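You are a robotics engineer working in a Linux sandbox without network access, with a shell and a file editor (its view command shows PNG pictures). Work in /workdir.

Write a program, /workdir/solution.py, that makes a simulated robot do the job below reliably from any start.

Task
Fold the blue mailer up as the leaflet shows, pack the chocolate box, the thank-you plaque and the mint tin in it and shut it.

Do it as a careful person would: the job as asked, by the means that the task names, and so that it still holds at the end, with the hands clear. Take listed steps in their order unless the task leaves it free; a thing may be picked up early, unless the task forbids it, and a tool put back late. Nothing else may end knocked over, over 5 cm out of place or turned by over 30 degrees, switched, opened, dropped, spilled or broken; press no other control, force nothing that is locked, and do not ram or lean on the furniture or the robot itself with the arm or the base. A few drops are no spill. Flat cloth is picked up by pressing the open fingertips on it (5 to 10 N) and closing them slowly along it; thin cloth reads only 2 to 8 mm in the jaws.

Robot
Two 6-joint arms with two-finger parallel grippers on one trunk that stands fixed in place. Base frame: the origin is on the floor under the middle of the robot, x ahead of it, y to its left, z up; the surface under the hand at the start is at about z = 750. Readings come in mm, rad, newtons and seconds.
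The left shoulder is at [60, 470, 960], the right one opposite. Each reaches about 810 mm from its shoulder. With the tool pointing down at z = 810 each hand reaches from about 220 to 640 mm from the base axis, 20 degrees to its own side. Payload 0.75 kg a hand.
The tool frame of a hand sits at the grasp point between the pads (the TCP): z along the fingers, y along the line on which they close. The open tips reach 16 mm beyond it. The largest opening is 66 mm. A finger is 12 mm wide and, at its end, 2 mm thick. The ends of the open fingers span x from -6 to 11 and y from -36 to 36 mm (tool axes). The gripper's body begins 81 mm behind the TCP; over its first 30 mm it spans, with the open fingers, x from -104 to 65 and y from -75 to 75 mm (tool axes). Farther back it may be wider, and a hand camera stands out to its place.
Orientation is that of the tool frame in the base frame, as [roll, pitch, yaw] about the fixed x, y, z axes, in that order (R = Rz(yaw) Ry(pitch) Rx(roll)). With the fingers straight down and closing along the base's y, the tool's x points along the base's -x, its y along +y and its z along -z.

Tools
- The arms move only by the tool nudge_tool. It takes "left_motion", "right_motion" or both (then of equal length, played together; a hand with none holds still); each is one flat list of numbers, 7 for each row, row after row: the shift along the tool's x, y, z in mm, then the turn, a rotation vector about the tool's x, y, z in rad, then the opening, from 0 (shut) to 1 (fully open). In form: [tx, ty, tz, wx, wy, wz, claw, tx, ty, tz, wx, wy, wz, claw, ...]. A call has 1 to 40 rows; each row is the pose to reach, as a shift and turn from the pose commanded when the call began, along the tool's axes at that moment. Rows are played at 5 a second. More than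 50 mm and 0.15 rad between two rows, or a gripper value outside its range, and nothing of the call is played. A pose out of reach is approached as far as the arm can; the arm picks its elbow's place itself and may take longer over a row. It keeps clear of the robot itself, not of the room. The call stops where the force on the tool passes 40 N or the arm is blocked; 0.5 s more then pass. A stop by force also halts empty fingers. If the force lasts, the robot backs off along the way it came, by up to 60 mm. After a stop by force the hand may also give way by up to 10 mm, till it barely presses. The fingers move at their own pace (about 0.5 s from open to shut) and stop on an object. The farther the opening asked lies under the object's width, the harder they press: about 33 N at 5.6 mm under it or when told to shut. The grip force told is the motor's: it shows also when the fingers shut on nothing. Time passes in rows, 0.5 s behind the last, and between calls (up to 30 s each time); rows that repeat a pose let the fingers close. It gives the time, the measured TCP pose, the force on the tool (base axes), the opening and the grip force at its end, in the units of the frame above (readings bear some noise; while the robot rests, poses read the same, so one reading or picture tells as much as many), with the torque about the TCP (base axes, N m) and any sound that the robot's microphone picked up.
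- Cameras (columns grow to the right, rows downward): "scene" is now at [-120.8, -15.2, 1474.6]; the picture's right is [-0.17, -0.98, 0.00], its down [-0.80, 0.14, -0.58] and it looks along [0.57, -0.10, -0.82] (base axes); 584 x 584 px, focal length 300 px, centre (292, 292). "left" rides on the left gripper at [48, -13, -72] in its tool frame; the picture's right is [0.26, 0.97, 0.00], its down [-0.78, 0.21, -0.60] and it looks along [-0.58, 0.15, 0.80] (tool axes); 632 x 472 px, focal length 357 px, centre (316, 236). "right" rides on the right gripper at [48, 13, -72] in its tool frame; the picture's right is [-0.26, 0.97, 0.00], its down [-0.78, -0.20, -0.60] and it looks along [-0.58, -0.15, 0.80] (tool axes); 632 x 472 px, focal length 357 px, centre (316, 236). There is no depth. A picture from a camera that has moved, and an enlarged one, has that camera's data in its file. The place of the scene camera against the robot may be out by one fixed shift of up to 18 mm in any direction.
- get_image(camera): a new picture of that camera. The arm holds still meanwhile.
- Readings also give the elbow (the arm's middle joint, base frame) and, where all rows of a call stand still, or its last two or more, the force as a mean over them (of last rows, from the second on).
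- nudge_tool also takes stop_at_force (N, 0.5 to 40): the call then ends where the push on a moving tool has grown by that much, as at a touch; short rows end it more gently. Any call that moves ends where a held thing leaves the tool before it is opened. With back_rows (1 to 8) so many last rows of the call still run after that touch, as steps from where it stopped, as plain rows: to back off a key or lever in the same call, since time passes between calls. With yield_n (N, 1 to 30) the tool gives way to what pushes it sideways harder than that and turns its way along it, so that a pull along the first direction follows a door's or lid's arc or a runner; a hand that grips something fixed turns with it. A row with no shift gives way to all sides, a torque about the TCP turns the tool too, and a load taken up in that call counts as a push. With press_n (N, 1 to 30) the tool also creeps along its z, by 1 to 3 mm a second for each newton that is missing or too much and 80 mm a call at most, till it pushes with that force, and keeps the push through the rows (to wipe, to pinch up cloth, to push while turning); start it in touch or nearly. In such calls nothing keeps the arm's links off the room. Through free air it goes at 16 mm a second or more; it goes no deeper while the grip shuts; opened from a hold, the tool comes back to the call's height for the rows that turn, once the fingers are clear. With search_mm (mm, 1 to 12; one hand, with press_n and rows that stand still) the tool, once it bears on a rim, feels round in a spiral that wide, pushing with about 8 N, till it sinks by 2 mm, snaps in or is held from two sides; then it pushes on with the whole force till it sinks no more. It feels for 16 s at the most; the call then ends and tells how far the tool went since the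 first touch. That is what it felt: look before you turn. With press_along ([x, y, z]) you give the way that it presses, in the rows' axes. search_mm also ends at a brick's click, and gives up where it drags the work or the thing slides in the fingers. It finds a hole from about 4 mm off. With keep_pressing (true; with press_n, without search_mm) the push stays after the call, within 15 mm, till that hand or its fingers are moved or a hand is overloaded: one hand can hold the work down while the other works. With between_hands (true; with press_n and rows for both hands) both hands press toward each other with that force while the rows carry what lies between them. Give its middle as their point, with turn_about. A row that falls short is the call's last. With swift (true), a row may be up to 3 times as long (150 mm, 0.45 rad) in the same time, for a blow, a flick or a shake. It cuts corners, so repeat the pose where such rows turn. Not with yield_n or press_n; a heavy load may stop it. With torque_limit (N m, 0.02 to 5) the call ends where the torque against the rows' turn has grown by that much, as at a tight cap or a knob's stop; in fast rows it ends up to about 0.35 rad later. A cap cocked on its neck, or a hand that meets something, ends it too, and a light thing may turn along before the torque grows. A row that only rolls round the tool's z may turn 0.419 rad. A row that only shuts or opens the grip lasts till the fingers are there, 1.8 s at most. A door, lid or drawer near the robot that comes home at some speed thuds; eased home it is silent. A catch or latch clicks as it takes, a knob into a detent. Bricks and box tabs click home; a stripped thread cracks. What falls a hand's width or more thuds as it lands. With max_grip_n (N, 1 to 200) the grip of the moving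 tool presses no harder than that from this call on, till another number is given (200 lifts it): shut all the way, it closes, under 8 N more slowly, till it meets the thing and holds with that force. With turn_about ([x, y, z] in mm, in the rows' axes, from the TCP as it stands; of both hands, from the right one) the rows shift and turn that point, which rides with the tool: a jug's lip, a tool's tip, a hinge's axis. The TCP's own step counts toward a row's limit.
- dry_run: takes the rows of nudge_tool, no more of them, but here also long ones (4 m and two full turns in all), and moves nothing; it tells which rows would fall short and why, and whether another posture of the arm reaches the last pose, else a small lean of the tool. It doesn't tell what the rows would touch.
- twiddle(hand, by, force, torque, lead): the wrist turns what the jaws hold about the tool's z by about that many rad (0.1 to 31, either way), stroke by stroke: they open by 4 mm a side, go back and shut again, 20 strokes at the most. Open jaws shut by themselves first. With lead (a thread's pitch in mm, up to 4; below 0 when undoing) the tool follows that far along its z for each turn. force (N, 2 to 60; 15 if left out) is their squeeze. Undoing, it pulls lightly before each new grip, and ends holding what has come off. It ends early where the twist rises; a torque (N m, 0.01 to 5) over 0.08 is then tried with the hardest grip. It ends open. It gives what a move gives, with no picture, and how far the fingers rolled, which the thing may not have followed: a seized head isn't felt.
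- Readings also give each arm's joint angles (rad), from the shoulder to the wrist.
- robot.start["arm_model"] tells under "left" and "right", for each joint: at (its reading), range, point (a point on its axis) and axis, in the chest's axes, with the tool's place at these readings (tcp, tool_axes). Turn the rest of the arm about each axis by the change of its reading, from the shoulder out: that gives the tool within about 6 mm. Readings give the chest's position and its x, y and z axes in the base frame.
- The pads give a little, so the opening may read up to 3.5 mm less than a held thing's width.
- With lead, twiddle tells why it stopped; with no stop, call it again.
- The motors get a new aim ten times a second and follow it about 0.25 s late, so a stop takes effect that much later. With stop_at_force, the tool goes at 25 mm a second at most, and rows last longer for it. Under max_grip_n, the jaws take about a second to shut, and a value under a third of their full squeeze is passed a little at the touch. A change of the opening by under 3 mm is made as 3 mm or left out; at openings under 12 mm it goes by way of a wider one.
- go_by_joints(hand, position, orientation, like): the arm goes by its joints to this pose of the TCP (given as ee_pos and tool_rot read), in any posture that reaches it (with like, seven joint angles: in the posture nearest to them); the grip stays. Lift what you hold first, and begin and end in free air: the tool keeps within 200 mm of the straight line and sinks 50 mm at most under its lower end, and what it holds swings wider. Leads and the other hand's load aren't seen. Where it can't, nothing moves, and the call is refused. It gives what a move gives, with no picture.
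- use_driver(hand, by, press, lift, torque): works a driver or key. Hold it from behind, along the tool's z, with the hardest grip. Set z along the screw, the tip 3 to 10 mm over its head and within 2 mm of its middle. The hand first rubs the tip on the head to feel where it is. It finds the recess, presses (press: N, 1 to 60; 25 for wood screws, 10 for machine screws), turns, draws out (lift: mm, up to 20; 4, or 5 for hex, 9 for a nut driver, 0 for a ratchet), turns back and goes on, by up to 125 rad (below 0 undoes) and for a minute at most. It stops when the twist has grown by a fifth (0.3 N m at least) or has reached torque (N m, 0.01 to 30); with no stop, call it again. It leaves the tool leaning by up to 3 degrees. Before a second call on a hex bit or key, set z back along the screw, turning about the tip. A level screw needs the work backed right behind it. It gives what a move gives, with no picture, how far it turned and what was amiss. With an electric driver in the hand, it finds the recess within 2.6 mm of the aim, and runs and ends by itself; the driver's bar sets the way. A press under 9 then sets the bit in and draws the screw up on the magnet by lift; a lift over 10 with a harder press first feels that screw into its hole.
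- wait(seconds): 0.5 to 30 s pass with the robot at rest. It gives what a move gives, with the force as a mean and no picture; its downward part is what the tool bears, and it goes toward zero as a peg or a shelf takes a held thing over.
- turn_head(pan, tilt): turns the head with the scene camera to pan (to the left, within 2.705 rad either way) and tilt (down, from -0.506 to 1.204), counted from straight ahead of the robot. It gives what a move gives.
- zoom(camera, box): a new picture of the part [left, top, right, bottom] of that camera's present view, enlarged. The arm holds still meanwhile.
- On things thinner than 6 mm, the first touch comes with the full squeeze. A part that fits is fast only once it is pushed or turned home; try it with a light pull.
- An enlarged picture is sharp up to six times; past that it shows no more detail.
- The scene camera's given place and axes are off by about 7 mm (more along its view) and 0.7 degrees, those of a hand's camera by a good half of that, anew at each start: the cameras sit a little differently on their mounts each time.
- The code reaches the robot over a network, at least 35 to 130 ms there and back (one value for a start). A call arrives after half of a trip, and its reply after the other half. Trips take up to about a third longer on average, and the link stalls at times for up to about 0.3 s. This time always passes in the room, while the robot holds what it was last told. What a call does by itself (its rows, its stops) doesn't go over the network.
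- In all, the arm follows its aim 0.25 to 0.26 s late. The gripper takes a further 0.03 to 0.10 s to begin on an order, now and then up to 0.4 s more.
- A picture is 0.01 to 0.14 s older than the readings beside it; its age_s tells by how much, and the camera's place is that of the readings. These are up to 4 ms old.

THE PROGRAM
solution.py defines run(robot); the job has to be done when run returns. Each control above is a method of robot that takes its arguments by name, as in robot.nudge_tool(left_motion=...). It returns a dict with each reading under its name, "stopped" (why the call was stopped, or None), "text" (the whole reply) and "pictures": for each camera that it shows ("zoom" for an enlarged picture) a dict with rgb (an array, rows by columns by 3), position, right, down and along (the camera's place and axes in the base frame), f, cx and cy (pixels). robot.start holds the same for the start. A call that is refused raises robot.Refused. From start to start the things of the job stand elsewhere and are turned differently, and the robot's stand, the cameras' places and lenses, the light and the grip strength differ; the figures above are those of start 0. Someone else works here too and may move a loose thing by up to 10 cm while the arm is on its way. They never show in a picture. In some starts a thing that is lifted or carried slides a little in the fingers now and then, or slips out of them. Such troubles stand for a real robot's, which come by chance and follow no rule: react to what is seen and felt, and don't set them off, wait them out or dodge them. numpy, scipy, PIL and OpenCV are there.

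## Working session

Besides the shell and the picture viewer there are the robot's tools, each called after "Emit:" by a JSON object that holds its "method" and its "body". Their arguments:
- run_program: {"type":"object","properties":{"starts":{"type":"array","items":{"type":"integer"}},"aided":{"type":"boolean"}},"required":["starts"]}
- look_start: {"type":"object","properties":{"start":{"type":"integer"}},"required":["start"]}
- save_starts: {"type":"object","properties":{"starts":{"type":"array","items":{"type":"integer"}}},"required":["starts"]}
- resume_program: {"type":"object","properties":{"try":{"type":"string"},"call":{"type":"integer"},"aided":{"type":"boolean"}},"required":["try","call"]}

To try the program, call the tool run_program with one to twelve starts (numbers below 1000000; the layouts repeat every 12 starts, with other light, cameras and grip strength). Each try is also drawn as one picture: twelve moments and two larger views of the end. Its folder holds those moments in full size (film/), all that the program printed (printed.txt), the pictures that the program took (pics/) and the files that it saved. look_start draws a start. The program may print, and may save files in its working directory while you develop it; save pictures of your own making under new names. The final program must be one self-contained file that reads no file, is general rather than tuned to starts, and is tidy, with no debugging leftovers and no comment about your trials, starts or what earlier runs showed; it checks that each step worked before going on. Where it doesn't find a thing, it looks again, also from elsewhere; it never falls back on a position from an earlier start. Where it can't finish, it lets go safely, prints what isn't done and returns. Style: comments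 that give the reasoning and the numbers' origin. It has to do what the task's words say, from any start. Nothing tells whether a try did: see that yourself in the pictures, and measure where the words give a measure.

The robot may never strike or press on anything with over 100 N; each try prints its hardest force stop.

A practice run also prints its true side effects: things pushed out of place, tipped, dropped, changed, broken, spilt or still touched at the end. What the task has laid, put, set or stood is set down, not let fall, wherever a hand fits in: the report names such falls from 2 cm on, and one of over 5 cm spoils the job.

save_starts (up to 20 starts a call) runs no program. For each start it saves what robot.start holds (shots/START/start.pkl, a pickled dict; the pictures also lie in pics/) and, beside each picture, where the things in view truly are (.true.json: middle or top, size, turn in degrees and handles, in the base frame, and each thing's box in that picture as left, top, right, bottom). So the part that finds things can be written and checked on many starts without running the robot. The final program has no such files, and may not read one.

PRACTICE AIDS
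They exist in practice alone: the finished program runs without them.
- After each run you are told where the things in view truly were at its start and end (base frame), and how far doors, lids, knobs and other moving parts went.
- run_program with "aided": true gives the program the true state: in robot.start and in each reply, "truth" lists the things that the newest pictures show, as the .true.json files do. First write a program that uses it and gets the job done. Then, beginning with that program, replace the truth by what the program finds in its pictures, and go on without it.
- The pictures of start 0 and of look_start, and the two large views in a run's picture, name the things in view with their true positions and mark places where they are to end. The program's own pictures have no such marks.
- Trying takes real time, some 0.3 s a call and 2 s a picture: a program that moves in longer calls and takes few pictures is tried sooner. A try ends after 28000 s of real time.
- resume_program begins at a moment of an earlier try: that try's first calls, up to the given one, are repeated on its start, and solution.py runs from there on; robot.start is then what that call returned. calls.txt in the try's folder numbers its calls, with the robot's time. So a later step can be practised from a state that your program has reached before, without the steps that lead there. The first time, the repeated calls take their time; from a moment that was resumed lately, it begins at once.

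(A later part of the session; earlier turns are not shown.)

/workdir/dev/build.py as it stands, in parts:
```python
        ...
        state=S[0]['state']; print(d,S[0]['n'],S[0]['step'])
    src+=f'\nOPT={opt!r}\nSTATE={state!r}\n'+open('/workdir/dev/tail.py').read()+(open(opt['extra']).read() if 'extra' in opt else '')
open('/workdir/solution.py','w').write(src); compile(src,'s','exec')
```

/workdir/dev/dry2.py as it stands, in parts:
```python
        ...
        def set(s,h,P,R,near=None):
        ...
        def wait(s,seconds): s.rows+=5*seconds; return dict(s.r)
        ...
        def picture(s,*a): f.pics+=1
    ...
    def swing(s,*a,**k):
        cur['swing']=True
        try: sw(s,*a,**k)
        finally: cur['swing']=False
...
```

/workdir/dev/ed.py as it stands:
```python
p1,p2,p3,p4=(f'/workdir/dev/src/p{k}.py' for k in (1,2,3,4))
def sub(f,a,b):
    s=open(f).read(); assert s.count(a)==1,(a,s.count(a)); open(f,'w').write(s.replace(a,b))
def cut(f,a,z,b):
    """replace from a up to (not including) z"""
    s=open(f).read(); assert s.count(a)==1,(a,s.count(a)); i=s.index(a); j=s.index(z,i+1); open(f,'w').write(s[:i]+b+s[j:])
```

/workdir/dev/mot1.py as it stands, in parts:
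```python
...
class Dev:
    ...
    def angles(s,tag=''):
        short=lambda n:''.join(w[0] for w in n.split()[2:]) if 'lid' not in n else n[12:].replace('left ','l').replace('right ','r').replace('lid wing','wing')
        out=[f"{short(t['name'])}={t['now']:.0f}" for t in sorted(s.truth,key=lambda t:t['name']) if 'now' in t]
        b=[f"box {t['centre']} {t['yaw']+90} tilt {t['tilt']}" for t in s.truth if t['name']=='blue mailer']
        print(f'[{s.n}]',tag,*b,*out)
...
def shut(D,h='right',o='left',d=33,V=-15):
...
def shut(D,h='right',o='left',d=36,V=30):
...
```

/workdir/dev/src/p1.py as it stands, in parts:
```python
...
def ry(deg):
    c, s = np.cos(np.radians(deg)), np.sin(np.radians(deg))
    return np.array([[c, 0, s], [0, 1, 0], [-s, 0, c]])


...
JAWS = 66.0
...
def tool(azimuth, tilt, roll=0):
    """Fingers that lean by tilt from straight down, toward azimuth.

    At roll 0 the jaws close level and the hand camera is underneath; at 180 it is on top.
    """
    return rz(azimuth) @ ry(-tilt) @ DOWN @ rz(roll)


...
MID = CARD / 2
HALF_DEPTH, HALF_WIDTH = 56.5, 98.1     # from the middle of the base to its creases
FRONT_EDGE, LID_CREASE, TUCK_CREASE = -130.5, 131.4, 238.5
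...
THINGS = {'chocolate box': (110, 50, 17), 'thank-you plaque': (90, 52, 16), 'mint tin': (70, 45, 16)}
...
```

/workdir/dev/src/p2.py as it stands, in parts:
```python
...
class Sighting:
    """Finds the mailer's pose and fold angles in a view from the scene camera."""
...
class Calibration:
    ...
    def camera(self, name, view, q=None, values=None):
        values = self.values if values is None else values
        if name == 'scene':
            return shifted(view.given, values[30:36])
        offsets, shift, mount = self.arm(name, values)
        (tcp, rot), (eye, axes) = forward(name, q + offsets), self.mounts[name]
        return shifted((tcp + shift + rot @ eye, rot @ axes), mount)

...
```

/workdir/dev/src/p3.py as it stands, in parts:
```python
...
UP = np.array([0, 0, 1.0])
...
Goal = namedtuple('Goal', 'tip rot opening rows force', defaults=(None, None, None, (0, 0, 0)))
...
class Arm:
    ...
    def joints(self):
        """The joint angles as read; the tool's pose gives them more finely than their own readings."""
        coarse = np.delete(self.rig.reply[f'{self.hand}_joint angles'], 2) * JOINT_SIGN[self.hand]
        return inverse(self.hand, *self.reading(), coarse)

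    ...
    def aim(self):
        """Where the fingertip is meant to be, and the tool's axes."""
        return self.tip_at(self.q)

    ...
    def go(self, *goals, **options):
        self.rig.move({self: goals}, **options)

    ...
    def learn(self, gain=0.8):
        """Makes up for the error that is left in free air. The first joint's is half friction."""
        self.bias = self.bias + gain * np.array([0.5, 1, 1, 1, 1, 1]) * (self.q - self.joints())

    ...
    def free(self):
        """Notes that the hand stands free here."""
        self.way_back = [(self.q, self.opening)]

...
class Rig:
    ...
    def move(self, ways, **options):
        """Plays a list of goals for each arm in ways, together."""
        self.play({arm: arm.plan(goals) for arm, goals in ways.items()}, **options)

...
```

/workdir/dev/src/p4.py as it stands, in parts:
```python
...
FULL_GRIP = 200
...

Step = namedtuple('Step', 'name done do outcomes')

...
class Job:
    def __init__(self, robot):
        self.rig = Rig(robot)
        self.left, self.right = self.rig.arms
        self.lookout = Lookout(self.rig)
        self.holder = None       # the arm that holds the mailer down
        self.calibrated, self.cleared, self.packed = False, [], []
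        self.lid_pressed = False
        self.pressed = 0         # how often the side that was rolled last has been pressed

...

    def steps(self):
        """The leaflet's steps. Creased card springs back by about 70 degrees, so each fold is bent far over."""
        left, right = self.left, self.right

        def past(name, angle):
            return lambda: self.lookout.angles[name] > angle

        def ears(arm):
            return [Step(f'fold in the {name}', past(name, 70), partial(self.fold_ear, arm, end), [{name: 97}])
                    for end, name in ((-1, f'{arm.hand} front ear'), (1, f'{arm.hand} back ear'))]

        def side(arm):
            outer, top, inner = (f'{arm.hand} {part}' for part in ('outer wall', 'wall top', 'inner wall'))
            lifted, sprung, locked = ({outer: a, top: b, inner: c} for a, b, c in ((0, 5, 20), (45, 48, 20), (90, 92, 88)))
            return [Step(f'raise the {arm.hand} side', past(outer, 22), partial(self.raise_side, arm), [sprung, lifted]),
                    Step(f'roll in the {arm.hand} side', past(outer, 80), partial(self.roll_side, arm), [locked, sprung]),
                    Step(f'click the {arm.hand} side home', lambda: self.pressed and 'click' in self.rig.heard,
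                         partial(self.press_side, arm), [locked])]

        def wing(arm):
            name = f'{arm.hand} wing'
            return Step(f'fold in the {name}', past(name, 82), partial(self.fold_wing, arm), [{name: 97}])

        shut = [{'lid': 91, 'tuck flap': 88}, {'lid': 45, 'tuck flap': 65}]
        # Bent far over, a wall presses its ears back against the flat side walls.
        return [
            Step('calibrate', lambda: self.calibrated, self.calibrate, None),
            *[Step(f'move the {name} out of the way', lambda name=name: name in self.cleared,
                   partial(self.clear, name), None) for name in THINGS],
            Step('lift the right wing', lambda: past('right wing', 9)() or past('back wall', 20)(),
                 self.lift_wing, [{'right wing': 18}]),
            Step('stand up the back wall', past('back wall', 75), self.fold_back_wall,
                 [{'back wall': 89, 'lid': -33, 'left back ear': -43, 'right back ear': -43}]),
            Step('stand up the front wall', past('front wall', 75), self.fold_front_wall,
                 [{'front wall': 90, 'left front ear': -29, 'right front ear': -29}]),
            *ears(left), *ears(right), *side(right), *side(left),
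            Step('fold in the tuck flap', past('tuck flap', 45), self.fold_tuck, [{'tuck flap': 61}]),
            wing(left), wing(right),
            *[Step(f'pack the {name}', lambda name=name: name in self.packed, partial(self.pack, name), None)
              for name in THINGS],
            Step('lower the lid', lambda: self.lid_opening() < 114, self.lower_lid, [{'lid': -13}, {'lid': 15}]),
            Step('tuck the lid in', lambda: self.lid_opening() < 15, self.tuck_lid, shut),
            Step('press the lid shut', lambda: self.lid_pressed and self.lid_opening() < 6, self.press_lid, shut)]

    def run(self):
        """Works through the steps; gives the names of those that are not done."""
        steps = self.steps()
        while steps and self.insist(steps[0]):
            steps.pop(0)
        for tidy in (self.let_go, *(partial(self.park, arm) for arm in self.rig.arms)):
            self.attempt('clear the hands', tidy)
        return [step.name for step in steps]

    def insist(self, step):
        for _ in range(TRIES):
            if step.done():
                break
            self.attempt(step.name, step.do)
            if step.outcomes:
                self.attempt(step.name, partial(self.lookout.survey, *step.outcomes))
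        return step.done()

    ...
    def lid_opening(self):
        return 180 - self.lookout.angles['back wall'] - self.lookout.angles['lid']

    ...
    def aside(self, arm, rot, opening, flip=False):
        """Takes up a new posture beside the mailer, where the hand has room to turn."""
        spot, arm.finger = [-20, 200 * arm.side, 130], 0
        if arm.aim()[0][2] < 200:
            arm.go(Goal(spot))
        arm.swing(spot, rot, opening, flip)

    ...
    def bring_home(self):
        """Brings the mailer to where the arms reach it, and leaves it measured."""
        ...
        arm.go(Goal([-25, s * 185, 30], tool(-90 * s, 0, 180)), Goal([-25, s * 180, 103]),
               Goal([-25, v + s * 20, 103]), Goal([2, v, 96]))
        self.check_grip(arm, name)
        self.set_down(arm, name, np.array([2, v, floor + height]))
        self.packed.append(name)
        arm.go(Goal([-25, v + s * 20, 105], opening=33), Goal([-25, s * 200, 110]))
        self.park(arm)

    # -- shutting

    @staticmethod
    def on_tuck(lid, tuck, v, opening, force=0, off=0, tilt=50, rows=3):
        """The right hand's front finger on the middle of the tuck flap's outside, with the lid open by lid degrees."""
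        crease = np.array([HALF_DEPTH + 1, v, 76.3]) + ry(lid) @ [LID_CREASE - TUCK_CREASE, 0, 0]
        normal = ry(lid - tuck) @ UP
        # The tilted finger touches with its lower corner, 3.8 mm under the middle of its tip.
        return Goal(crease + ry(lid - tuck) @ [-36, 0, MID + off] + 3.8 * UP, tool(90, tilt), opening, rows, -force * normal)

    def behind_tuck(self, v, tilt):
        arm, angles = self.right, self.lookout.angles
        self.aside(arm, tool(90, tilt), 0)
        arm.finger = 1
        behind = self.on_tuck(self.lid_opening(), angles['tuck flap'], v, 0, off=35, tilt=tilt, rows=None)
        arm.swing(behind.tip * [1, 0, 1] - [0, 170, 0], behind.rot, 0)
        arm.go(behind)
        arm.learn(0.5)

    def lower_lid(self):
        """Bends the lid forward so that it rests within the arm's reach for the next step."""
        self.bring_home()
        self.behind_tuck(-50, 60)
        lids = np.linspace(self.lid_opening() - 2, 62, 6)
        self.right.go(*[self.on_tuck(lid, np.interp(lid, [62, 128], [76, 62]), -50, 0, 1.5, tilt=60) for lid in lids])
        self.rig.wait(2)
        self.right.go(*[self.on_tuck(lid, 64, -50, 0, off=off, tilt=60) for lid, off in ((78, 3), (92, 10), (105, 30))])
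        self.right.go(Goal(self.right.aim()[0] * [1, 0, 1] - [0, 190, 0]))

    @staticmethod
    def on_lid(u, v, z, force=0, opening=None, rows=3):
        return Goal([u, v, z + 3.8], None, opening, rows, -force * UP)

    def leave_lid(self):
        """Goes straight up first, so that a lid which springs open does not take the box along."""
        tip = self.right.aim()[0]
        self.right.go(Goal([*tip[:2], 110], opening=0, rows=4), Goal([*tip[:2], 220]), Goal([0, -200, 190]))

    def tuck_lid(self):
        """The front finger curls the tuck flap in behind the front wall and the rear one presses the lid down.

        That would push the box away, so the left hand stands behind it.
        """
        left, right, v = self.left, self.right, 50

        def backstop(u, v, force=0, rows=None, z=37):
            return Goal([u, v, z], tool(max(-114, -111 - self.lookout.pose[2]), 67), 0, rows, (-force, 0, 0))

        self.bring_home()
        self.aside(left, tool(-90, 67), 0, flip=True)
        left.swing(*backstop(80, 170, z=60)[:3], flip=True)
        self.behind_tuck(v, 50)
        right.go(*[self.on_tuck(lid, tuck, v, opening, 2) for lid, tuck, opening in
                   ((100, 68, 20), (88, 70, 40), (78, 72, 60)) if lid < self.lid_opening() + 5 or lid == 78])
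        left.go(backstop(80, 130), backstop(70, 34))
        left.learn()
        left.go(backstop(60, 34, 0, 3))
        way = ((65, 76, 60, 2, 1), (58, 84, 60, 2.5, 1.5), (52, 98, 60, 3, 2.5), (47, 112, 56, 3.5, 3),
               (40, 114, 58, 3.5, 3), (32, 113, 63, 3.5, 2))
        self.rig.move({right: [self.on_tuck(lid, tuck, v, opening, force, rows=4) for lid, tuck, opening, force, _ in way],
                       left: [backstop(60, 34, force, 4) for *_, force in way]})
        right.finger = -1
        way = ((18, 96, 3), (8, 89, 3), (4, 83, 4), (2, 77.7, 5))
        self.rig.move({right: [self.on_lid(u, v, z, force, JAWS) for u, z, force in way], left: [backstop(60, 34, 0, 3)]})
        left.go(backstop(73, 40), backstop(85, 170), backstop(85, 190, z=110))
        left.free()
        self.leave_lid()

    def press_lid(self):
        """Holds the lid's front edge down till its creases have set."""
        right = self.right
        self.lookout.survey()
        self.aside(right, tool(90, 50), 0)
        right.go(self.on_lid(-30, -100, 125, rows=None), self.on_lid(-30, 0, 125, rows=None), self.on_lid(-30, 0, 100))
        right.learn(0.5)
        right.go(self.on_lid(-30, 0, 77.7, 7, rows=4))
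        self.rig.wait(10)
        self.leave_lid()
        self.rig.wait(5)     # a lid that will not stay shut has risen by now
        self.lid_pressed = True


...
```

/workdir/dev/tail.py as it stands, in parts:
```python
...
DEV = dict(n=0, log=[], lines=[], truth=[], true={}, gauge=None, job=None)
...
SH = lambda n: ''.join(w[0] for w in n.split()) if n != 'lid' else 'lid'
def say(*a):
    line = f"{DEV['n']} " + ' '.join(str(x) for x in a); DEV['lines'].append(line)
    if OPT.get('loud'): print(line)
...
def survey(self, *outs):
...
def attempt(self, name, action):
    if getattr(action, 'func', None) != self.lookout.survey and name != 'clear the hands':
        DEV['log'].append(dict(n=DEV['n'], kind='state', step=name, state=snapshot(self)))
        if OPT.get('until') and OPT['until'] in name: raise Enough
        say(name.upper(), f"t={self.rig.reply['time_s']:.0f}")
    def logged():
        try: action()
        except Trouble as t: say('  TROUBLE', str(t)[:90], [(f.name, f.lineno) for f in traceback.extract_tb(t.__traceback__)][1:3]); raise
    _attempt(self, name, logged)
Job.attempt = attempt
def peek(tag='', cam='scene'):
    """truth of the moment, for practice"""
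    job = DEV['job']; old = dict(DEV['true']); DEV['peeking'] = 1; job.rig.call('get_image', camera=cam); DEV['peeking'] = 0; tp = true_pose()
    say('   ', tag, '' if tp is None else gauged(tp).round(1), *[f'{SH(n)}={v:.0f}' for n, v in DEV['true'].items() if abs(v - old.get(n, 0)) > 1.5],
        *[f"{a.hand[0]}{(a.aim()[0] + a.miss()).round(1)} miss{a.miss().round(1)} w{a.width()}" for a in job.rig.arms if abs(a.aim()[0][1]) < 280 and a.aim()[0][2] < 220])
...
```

```bash
cd /workdir && python3 - <<'E'
exec(open('/workdir/dev/ed.py').read())
s=open(p4).read(); i=s.index("    # -- shutting")
s=s[:i]+'''    # -- shutting

    def lower_lid(self):
        """Bends the lid forward, by a finger on the tuck flap, so that it rests about upright."""
        arm = self.right

        def on_tuck(opening, tuck, off=0, force=0, rows=3):
            normal = ry(opening - tuck) @ UP
            tip = [HALF_DEPTH, -50, 80] + ry(opening) @ [LID_CREASE - TUCK_CREASE, 0, 0] + ry(opening - tuck) @ [-40, 0, off]
            return Goal(tip, tool(90, 60), 0, rows, -force * normal)

        self.bring_home()
        start = self.lid_opening()
        self.reach_over(on_tuck(start, self.lookout.angles['tuck flap'], 35, rows=None))
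        # The lid springs back by 35 to 40 degrees.
        arm.go(*[on_tuck(opening, 64, MID, 1) for opening in np.linspace(start - 2, 66, 6)])
        self.rig.wait(2)
        arm.go(on_tuck(80, 62, 5), on_tuck(95, 62, 15), on_tuck(108, 62, 35))
        arm.go(Goal(arm.aim()[0] * [1, 0, 1] - [0, 190, 0]))

    def reach_over(self, goal):
        """Brings the right hand's front finger in from the side."""
        arm = self.right
        self.aside(arm, goal.rot, goal.opening)
        arm.finger = 1
        arm.swing([goal.tip[0], -170, goal.tip[2]], goal.rot, goal.opening)
        arm.go(goal)
        arm.learn(0.7)

    def shut_lid(self):
        """Tucks the lid in, and holds it down till its creases have set."""
        arm = self.right
        self.bring_home()
        if self.lid_opening() > 20:
            self.tuck_lid()
        else:
            self.reach_over(Goal([-30, 0, 135], tool(90, 25), 0))
        arm.go(Goal([-25, arm.aim()[0][1], 80], tool(90, 25), 0, 5, -7 * UP))
        self.rig.wait(10)
        # Straight up first, so that a lid which springs open does not take the box along.
        tip = arm.aim()[0]
        arm.go(Goal([*tip[:2], 110], rows=4), Goal([*tip[:2], 210]), Goal([0, -200, 190]))

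    def tuck_lid(self):
        """The rear finger brings the lid down while the front one curls the tuck flap in behind the front wall.

        That would push the box away, so the left hand stands behind it.
        """
        left, right, v = self.left, self.right, 30

        def backstop(u, v, force=0, rows=None, z=40):
            return Goal([u, v, z], tool(max(-114, -111 - self.lookout.pose[2]), 67), 0, rows, (-force, 0, 0))

        def astride(u, z, lean, opening, push=0, down=0, tilt=25, rows=6):
            return Goal([u, v, z + 2], ry(lean) @ tool(90, tilt), opening, rows, (push, 0, -down))

        self.aside(left, tool(-90, 67), 0, flip=True)
        left.swing(*backstop(80, 170, z=60)[:3], flip=True)
        self.reach_over(astride(68, 222, 0, 10, tilt=45, rows=None))
        right.go(astride(18, 200, -4, 33, 0, 0.6, 40), astride(-21, 177, 4, 59, -0.3, 1, 30))
        left.go(backstop(80, 130), backstop(72, 34))
        left.learn()
        left.go(backstop(60, 34, 0, 3))
        # The flap's edge clears the front wall only if it is bent by over 105 degrees while the lid is still
        # 36 degrees open. This way was fitted to a spring model of both creases, to do that in spite of 7 mm of error.
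        way = ((-58, 150, 5, 61, -0.6, 1.8), (-45, 126, -5, 63, 2, 2.4), (-31, 115, -20, 51, 4.4, 3.7),
               (-37, 97, -22, 39, 3.5, 5.9), (-48, 95, -8, 37, 1.7, 4.9))
        self.rig.move({right: [astride(*place) for place in way],
                       left: [backstop(60, 34, force, 6) for force in (0, 0.7, 3.4, 3.1, 0.9)]}, max_grip_n=15)
        right.finger = -1
        self.rig.move({right: [astride(-11, 84, 5, 30, 0, 5, rows=4), astride(-14, 78, 5, 20, 0, 6, rows=3)],
                       left: [backstop(60, 34, 0, 3)]}, max_grip_n=FULL_GRIP)
        left.go(backstop(73, 40), backstop(85, 170), backstop(85, 190, z=110))
        left.free()

    def inspect_lid(self):
        """From the scene camera a half-open lid has the outline of a shut one, so a hand looks from the side."""
        arm, lookout = self.right, self.lookout
        self.aside(arm, tool(90, 40), JAWS)
        self.rig.wait(5)     # a lid that will not stay shut has risen by now
        lookout.survey({'lid': 91, 'tuck flap': 88}, {'lid': 45, 'tuck flap': 55})
        arm.go(Goal([-20, -200, 130], tool(90, 40)))
        view = lookout.picture(arm.hand)
        view.eye, view.axes = self.rig.calibration.camera(arm.hand, view, arm.joints())
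        states = [{**lookout.angles, 'back wall': 90, 'lid': 90 - opening, 'tuck flap': tuck}
                  for opening in range(0, 110, 2) for tuck in (50, 70, 90)]
        lookout.angles = max(states, key=partial(Sighting(view, lookout.pose).score, lookout.pose))


def run(robot):
    undone = Job(robot).run()
    print(f'Not done: {", ".join(undone)}.' if undone else 'The mailer is folded, packed and shut.')
'''
open(p4,'w').write(s)
cut(p4,"    def steps(self):","    def run(self):",'''    def steps(self):
        """The leaflet's steps. Creased card springs back by about 70 degrees, so each fold is bent far over."""
        left, right = self.left, self.right

        def past(name, angle):
            return lambda: self.lookout.angles[name] > angle

        def look(*outcomes):
            return partial(self.lookout.survey, *outcomes)

        def ears(arm):
            return [Step(f'fold in the {name}', past(name, 70), partial(self.fold_ear, arm, end), look({name: 97}))
                    for end, name in ((-1, f'{arm.hand} front ear'), (1, f'{arm.hand} back ear'))]

        def side(arm):
            outer, top, inner = (f'{arm.hand} {part}' for part in ('outer wall', 'wall top', 'inner wall'))
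            lifted, sprung, rolled = ({outer: a, top: b, inner: c} for a, b, c in ((0, 5, 20), (45, 48, 20), (90, 90, 90)))
            return [Step(f'raise the {arm.hand} side', past(outer, 22), partial(self.raise_side, arm), look(sprung, lifted)),
                    Step(f'roll in the {arm.hand} side', past(outer, 80), partial(self.roll_side, arm), look(rolled, sprung)),
                    Step(f'click the {arm.hand} side home', lambda: self.pressed and 'click' in self.rig.heard,
                         partial(self.press_side, arm), look(rolled))]

        def wing(arm):
            name = f'{arm.hand} wing'
            return Step(f'fold in the {name}', past(name, 82), partial(self.fold_wing, arm), look({name: 97}))

        # Bent far over, a wall presses its ears back against the flat side walls.
        return [
            Step('calibrate', lambda: self.calibrated, self.calibrate),
            *[Step(f'move the {name} out of the way', lambda name=name: name in self.cleared, partial(self.clear, name))
              for name in THINGS],
            Step('lift the right wing', lambda: past('right wing', 9)() or past('back wall', 20)(),
                 self.lift_wing, look({'right wing': 18})),
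            Step('stand up the back wall', past('back wall', 75), self.fold_back_wall,
                 look({'back wall': 89, 'lid': -33, 'left back ear': -43, 'right back ear': -43})),
            Step('stand up the front wall', past('front wall', 75), self.fold_front_wall,
                 look({'front wall': 90, 'left front ear': -29, 'right front ear': -29})),
            *ears(left), *ears(right), *side(right), *side(left),
            Step('fold in the tuck flap', past('tuck flap', 45), self.fold_tuck, look({'tuck flap': 61})),
            wing(left), wing(right),
            *[Step(f'pack the {name}', lambda name=name: name in self.packed, partial(self.pack, name)) for name in THINGS],
            Step('lower the lid', lambda: self.lid_opening() < 104, self.lower_lid, look({'lid': -13}, {'lid': 15})),
            Step('shut the lid', lambda: self.lid_opening() < 7, self.shut_lid, self.inspect_lid)]

''')
sub(p4,"Step = namedtuple('Step', 'name done do outcomes')","Step = namedtuple('Step', 'name done do check', defaults=[None])")
sub(p4,"""            if step.outcomes:
                self.attempt(step.name, partial(self.lookout.survey, *step.outcomes))
""","""            if step.check:
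                self.attempt(step.name, step.check)
""")
sub(p4,"        self.lid_pressed = False\n","")
t='/workdir/dev/tail.py'
sub(t,"if getattr(action, 'func', None) != self.lookout.survey and name != 'clear the hands':","if getattr(action, 'func', None) != self.lookout.survey and name != 'clear the hands' and action != self.inspect_lid:")
sub(t,"def peek(tag=","""_inspect = Job.inspect_lid
def inspect_lid(self):
    _inspect(self); say('  side view', self.lid_opening(), self.lookout.angles['tuck flap'], 'true', *[f'{SH(n)}={v:.0f}' for n, v in DEV['true'].items()])
Job.inspect_lid = inspect_lid
def peek(tag=""")
E
sed -n 50,90p dev/dry2.py
```

```text
            s.calls+=1; s.set(hand,np.array(position),Rotation.from_euler('xyz',orientation).as_matrix(),np.delete(like,2)*JOINT_SIGN[hand]); return dict(s.r)
        def wait(s,seconds): s.rows+=5*seconds; return dict(s.r)
    f=Fake()
    class L2(Lookout):
        def survey(s,*outs):
            f.pics+=1; s.pose=W['blue mailer']; s.rig.frame=placed(s.pose)
            if outs: s.angles={**s.angles,**outs[0]}
            if outs and 'back wall' in outs[0]: W['blue mailer']=np.array(HOME)+off
            if outs and 'left front ear' in outs[0] and 'front wall' in outs[0] or outs and outs[0].get('right wing',0)>50: W['blue mailer']=np.array(HOME)+[[70,-70,20],[70,70,-20],[-70,70,20],[-70,-70,-20]][k%4]
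        def find(s,name,near=None): f.pics+=2; return W[name].copy()
        def picture(s,*a): f.pics+=1
    class C2(Calibration):
        def add(s,name,*a): s.mounts[name]=1
        def solve(s): return {'a':1}
    class J2(Job):
        def insist(s,step): cur['step']=step.name; return super().insist(step)
        def drag(s,way,spot): super().drag(way,spot); W['blue mailer']=np.array(HOME)+off*[.5,.5,.33 if off[2]>0 else .75]
        def tow(s,way): super().tow(way); W['blue mailer']=np.array(HOME)+off
        def pick_up(s,name,pose):
            h='left' if pose[1]>0 else 'right'; f.hold[h]=THINGS[name][1]; return super().pick_up(name,pose)
        def set_down(s,arm,name,spot):
            super().set_down(arm,name,spot); f.hold[arm.hand]=0; r,o=s.rig.frame; W[name]=np.array([o[0],o[1],np.degrees(np.arctan2(r[1,0],r[0,0]))])
    sw=Arm.swing
    def swing(s,*a,**k):
        cur['swing']=True
        try: sw(s,*a,**k)
        finally: cur['swing']=False
    Arm.swing=swing
    job=J2(f); job.lookout=L2(job.rig); job.rig.calibration=C2()
    und=job.run(); Arm.swing=sw
    print(k,off,'undone',und[:1],f.calls,'calls',f.rows,'rows',f.pics,'pics')
    if verbose:
        for n,d in rep.items(): print(f'{n[:34]:34}',' '.join(f'{a} {b:.0f}' for a,b in d.items()))
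if __name__=='__main__':
    if len(sys.argv)>1: dry(int(sys.argv[1]),np.array([float(x) for x in sys.argv[2:5]]),True)
    else:
        for k in range(12): a=np.radians(k*60+k//6*30); dry(k,np.array([15.8*np.cos(a),15.8*np.sin(a),8.9 if k<6 else -3.9]).round(1))
```

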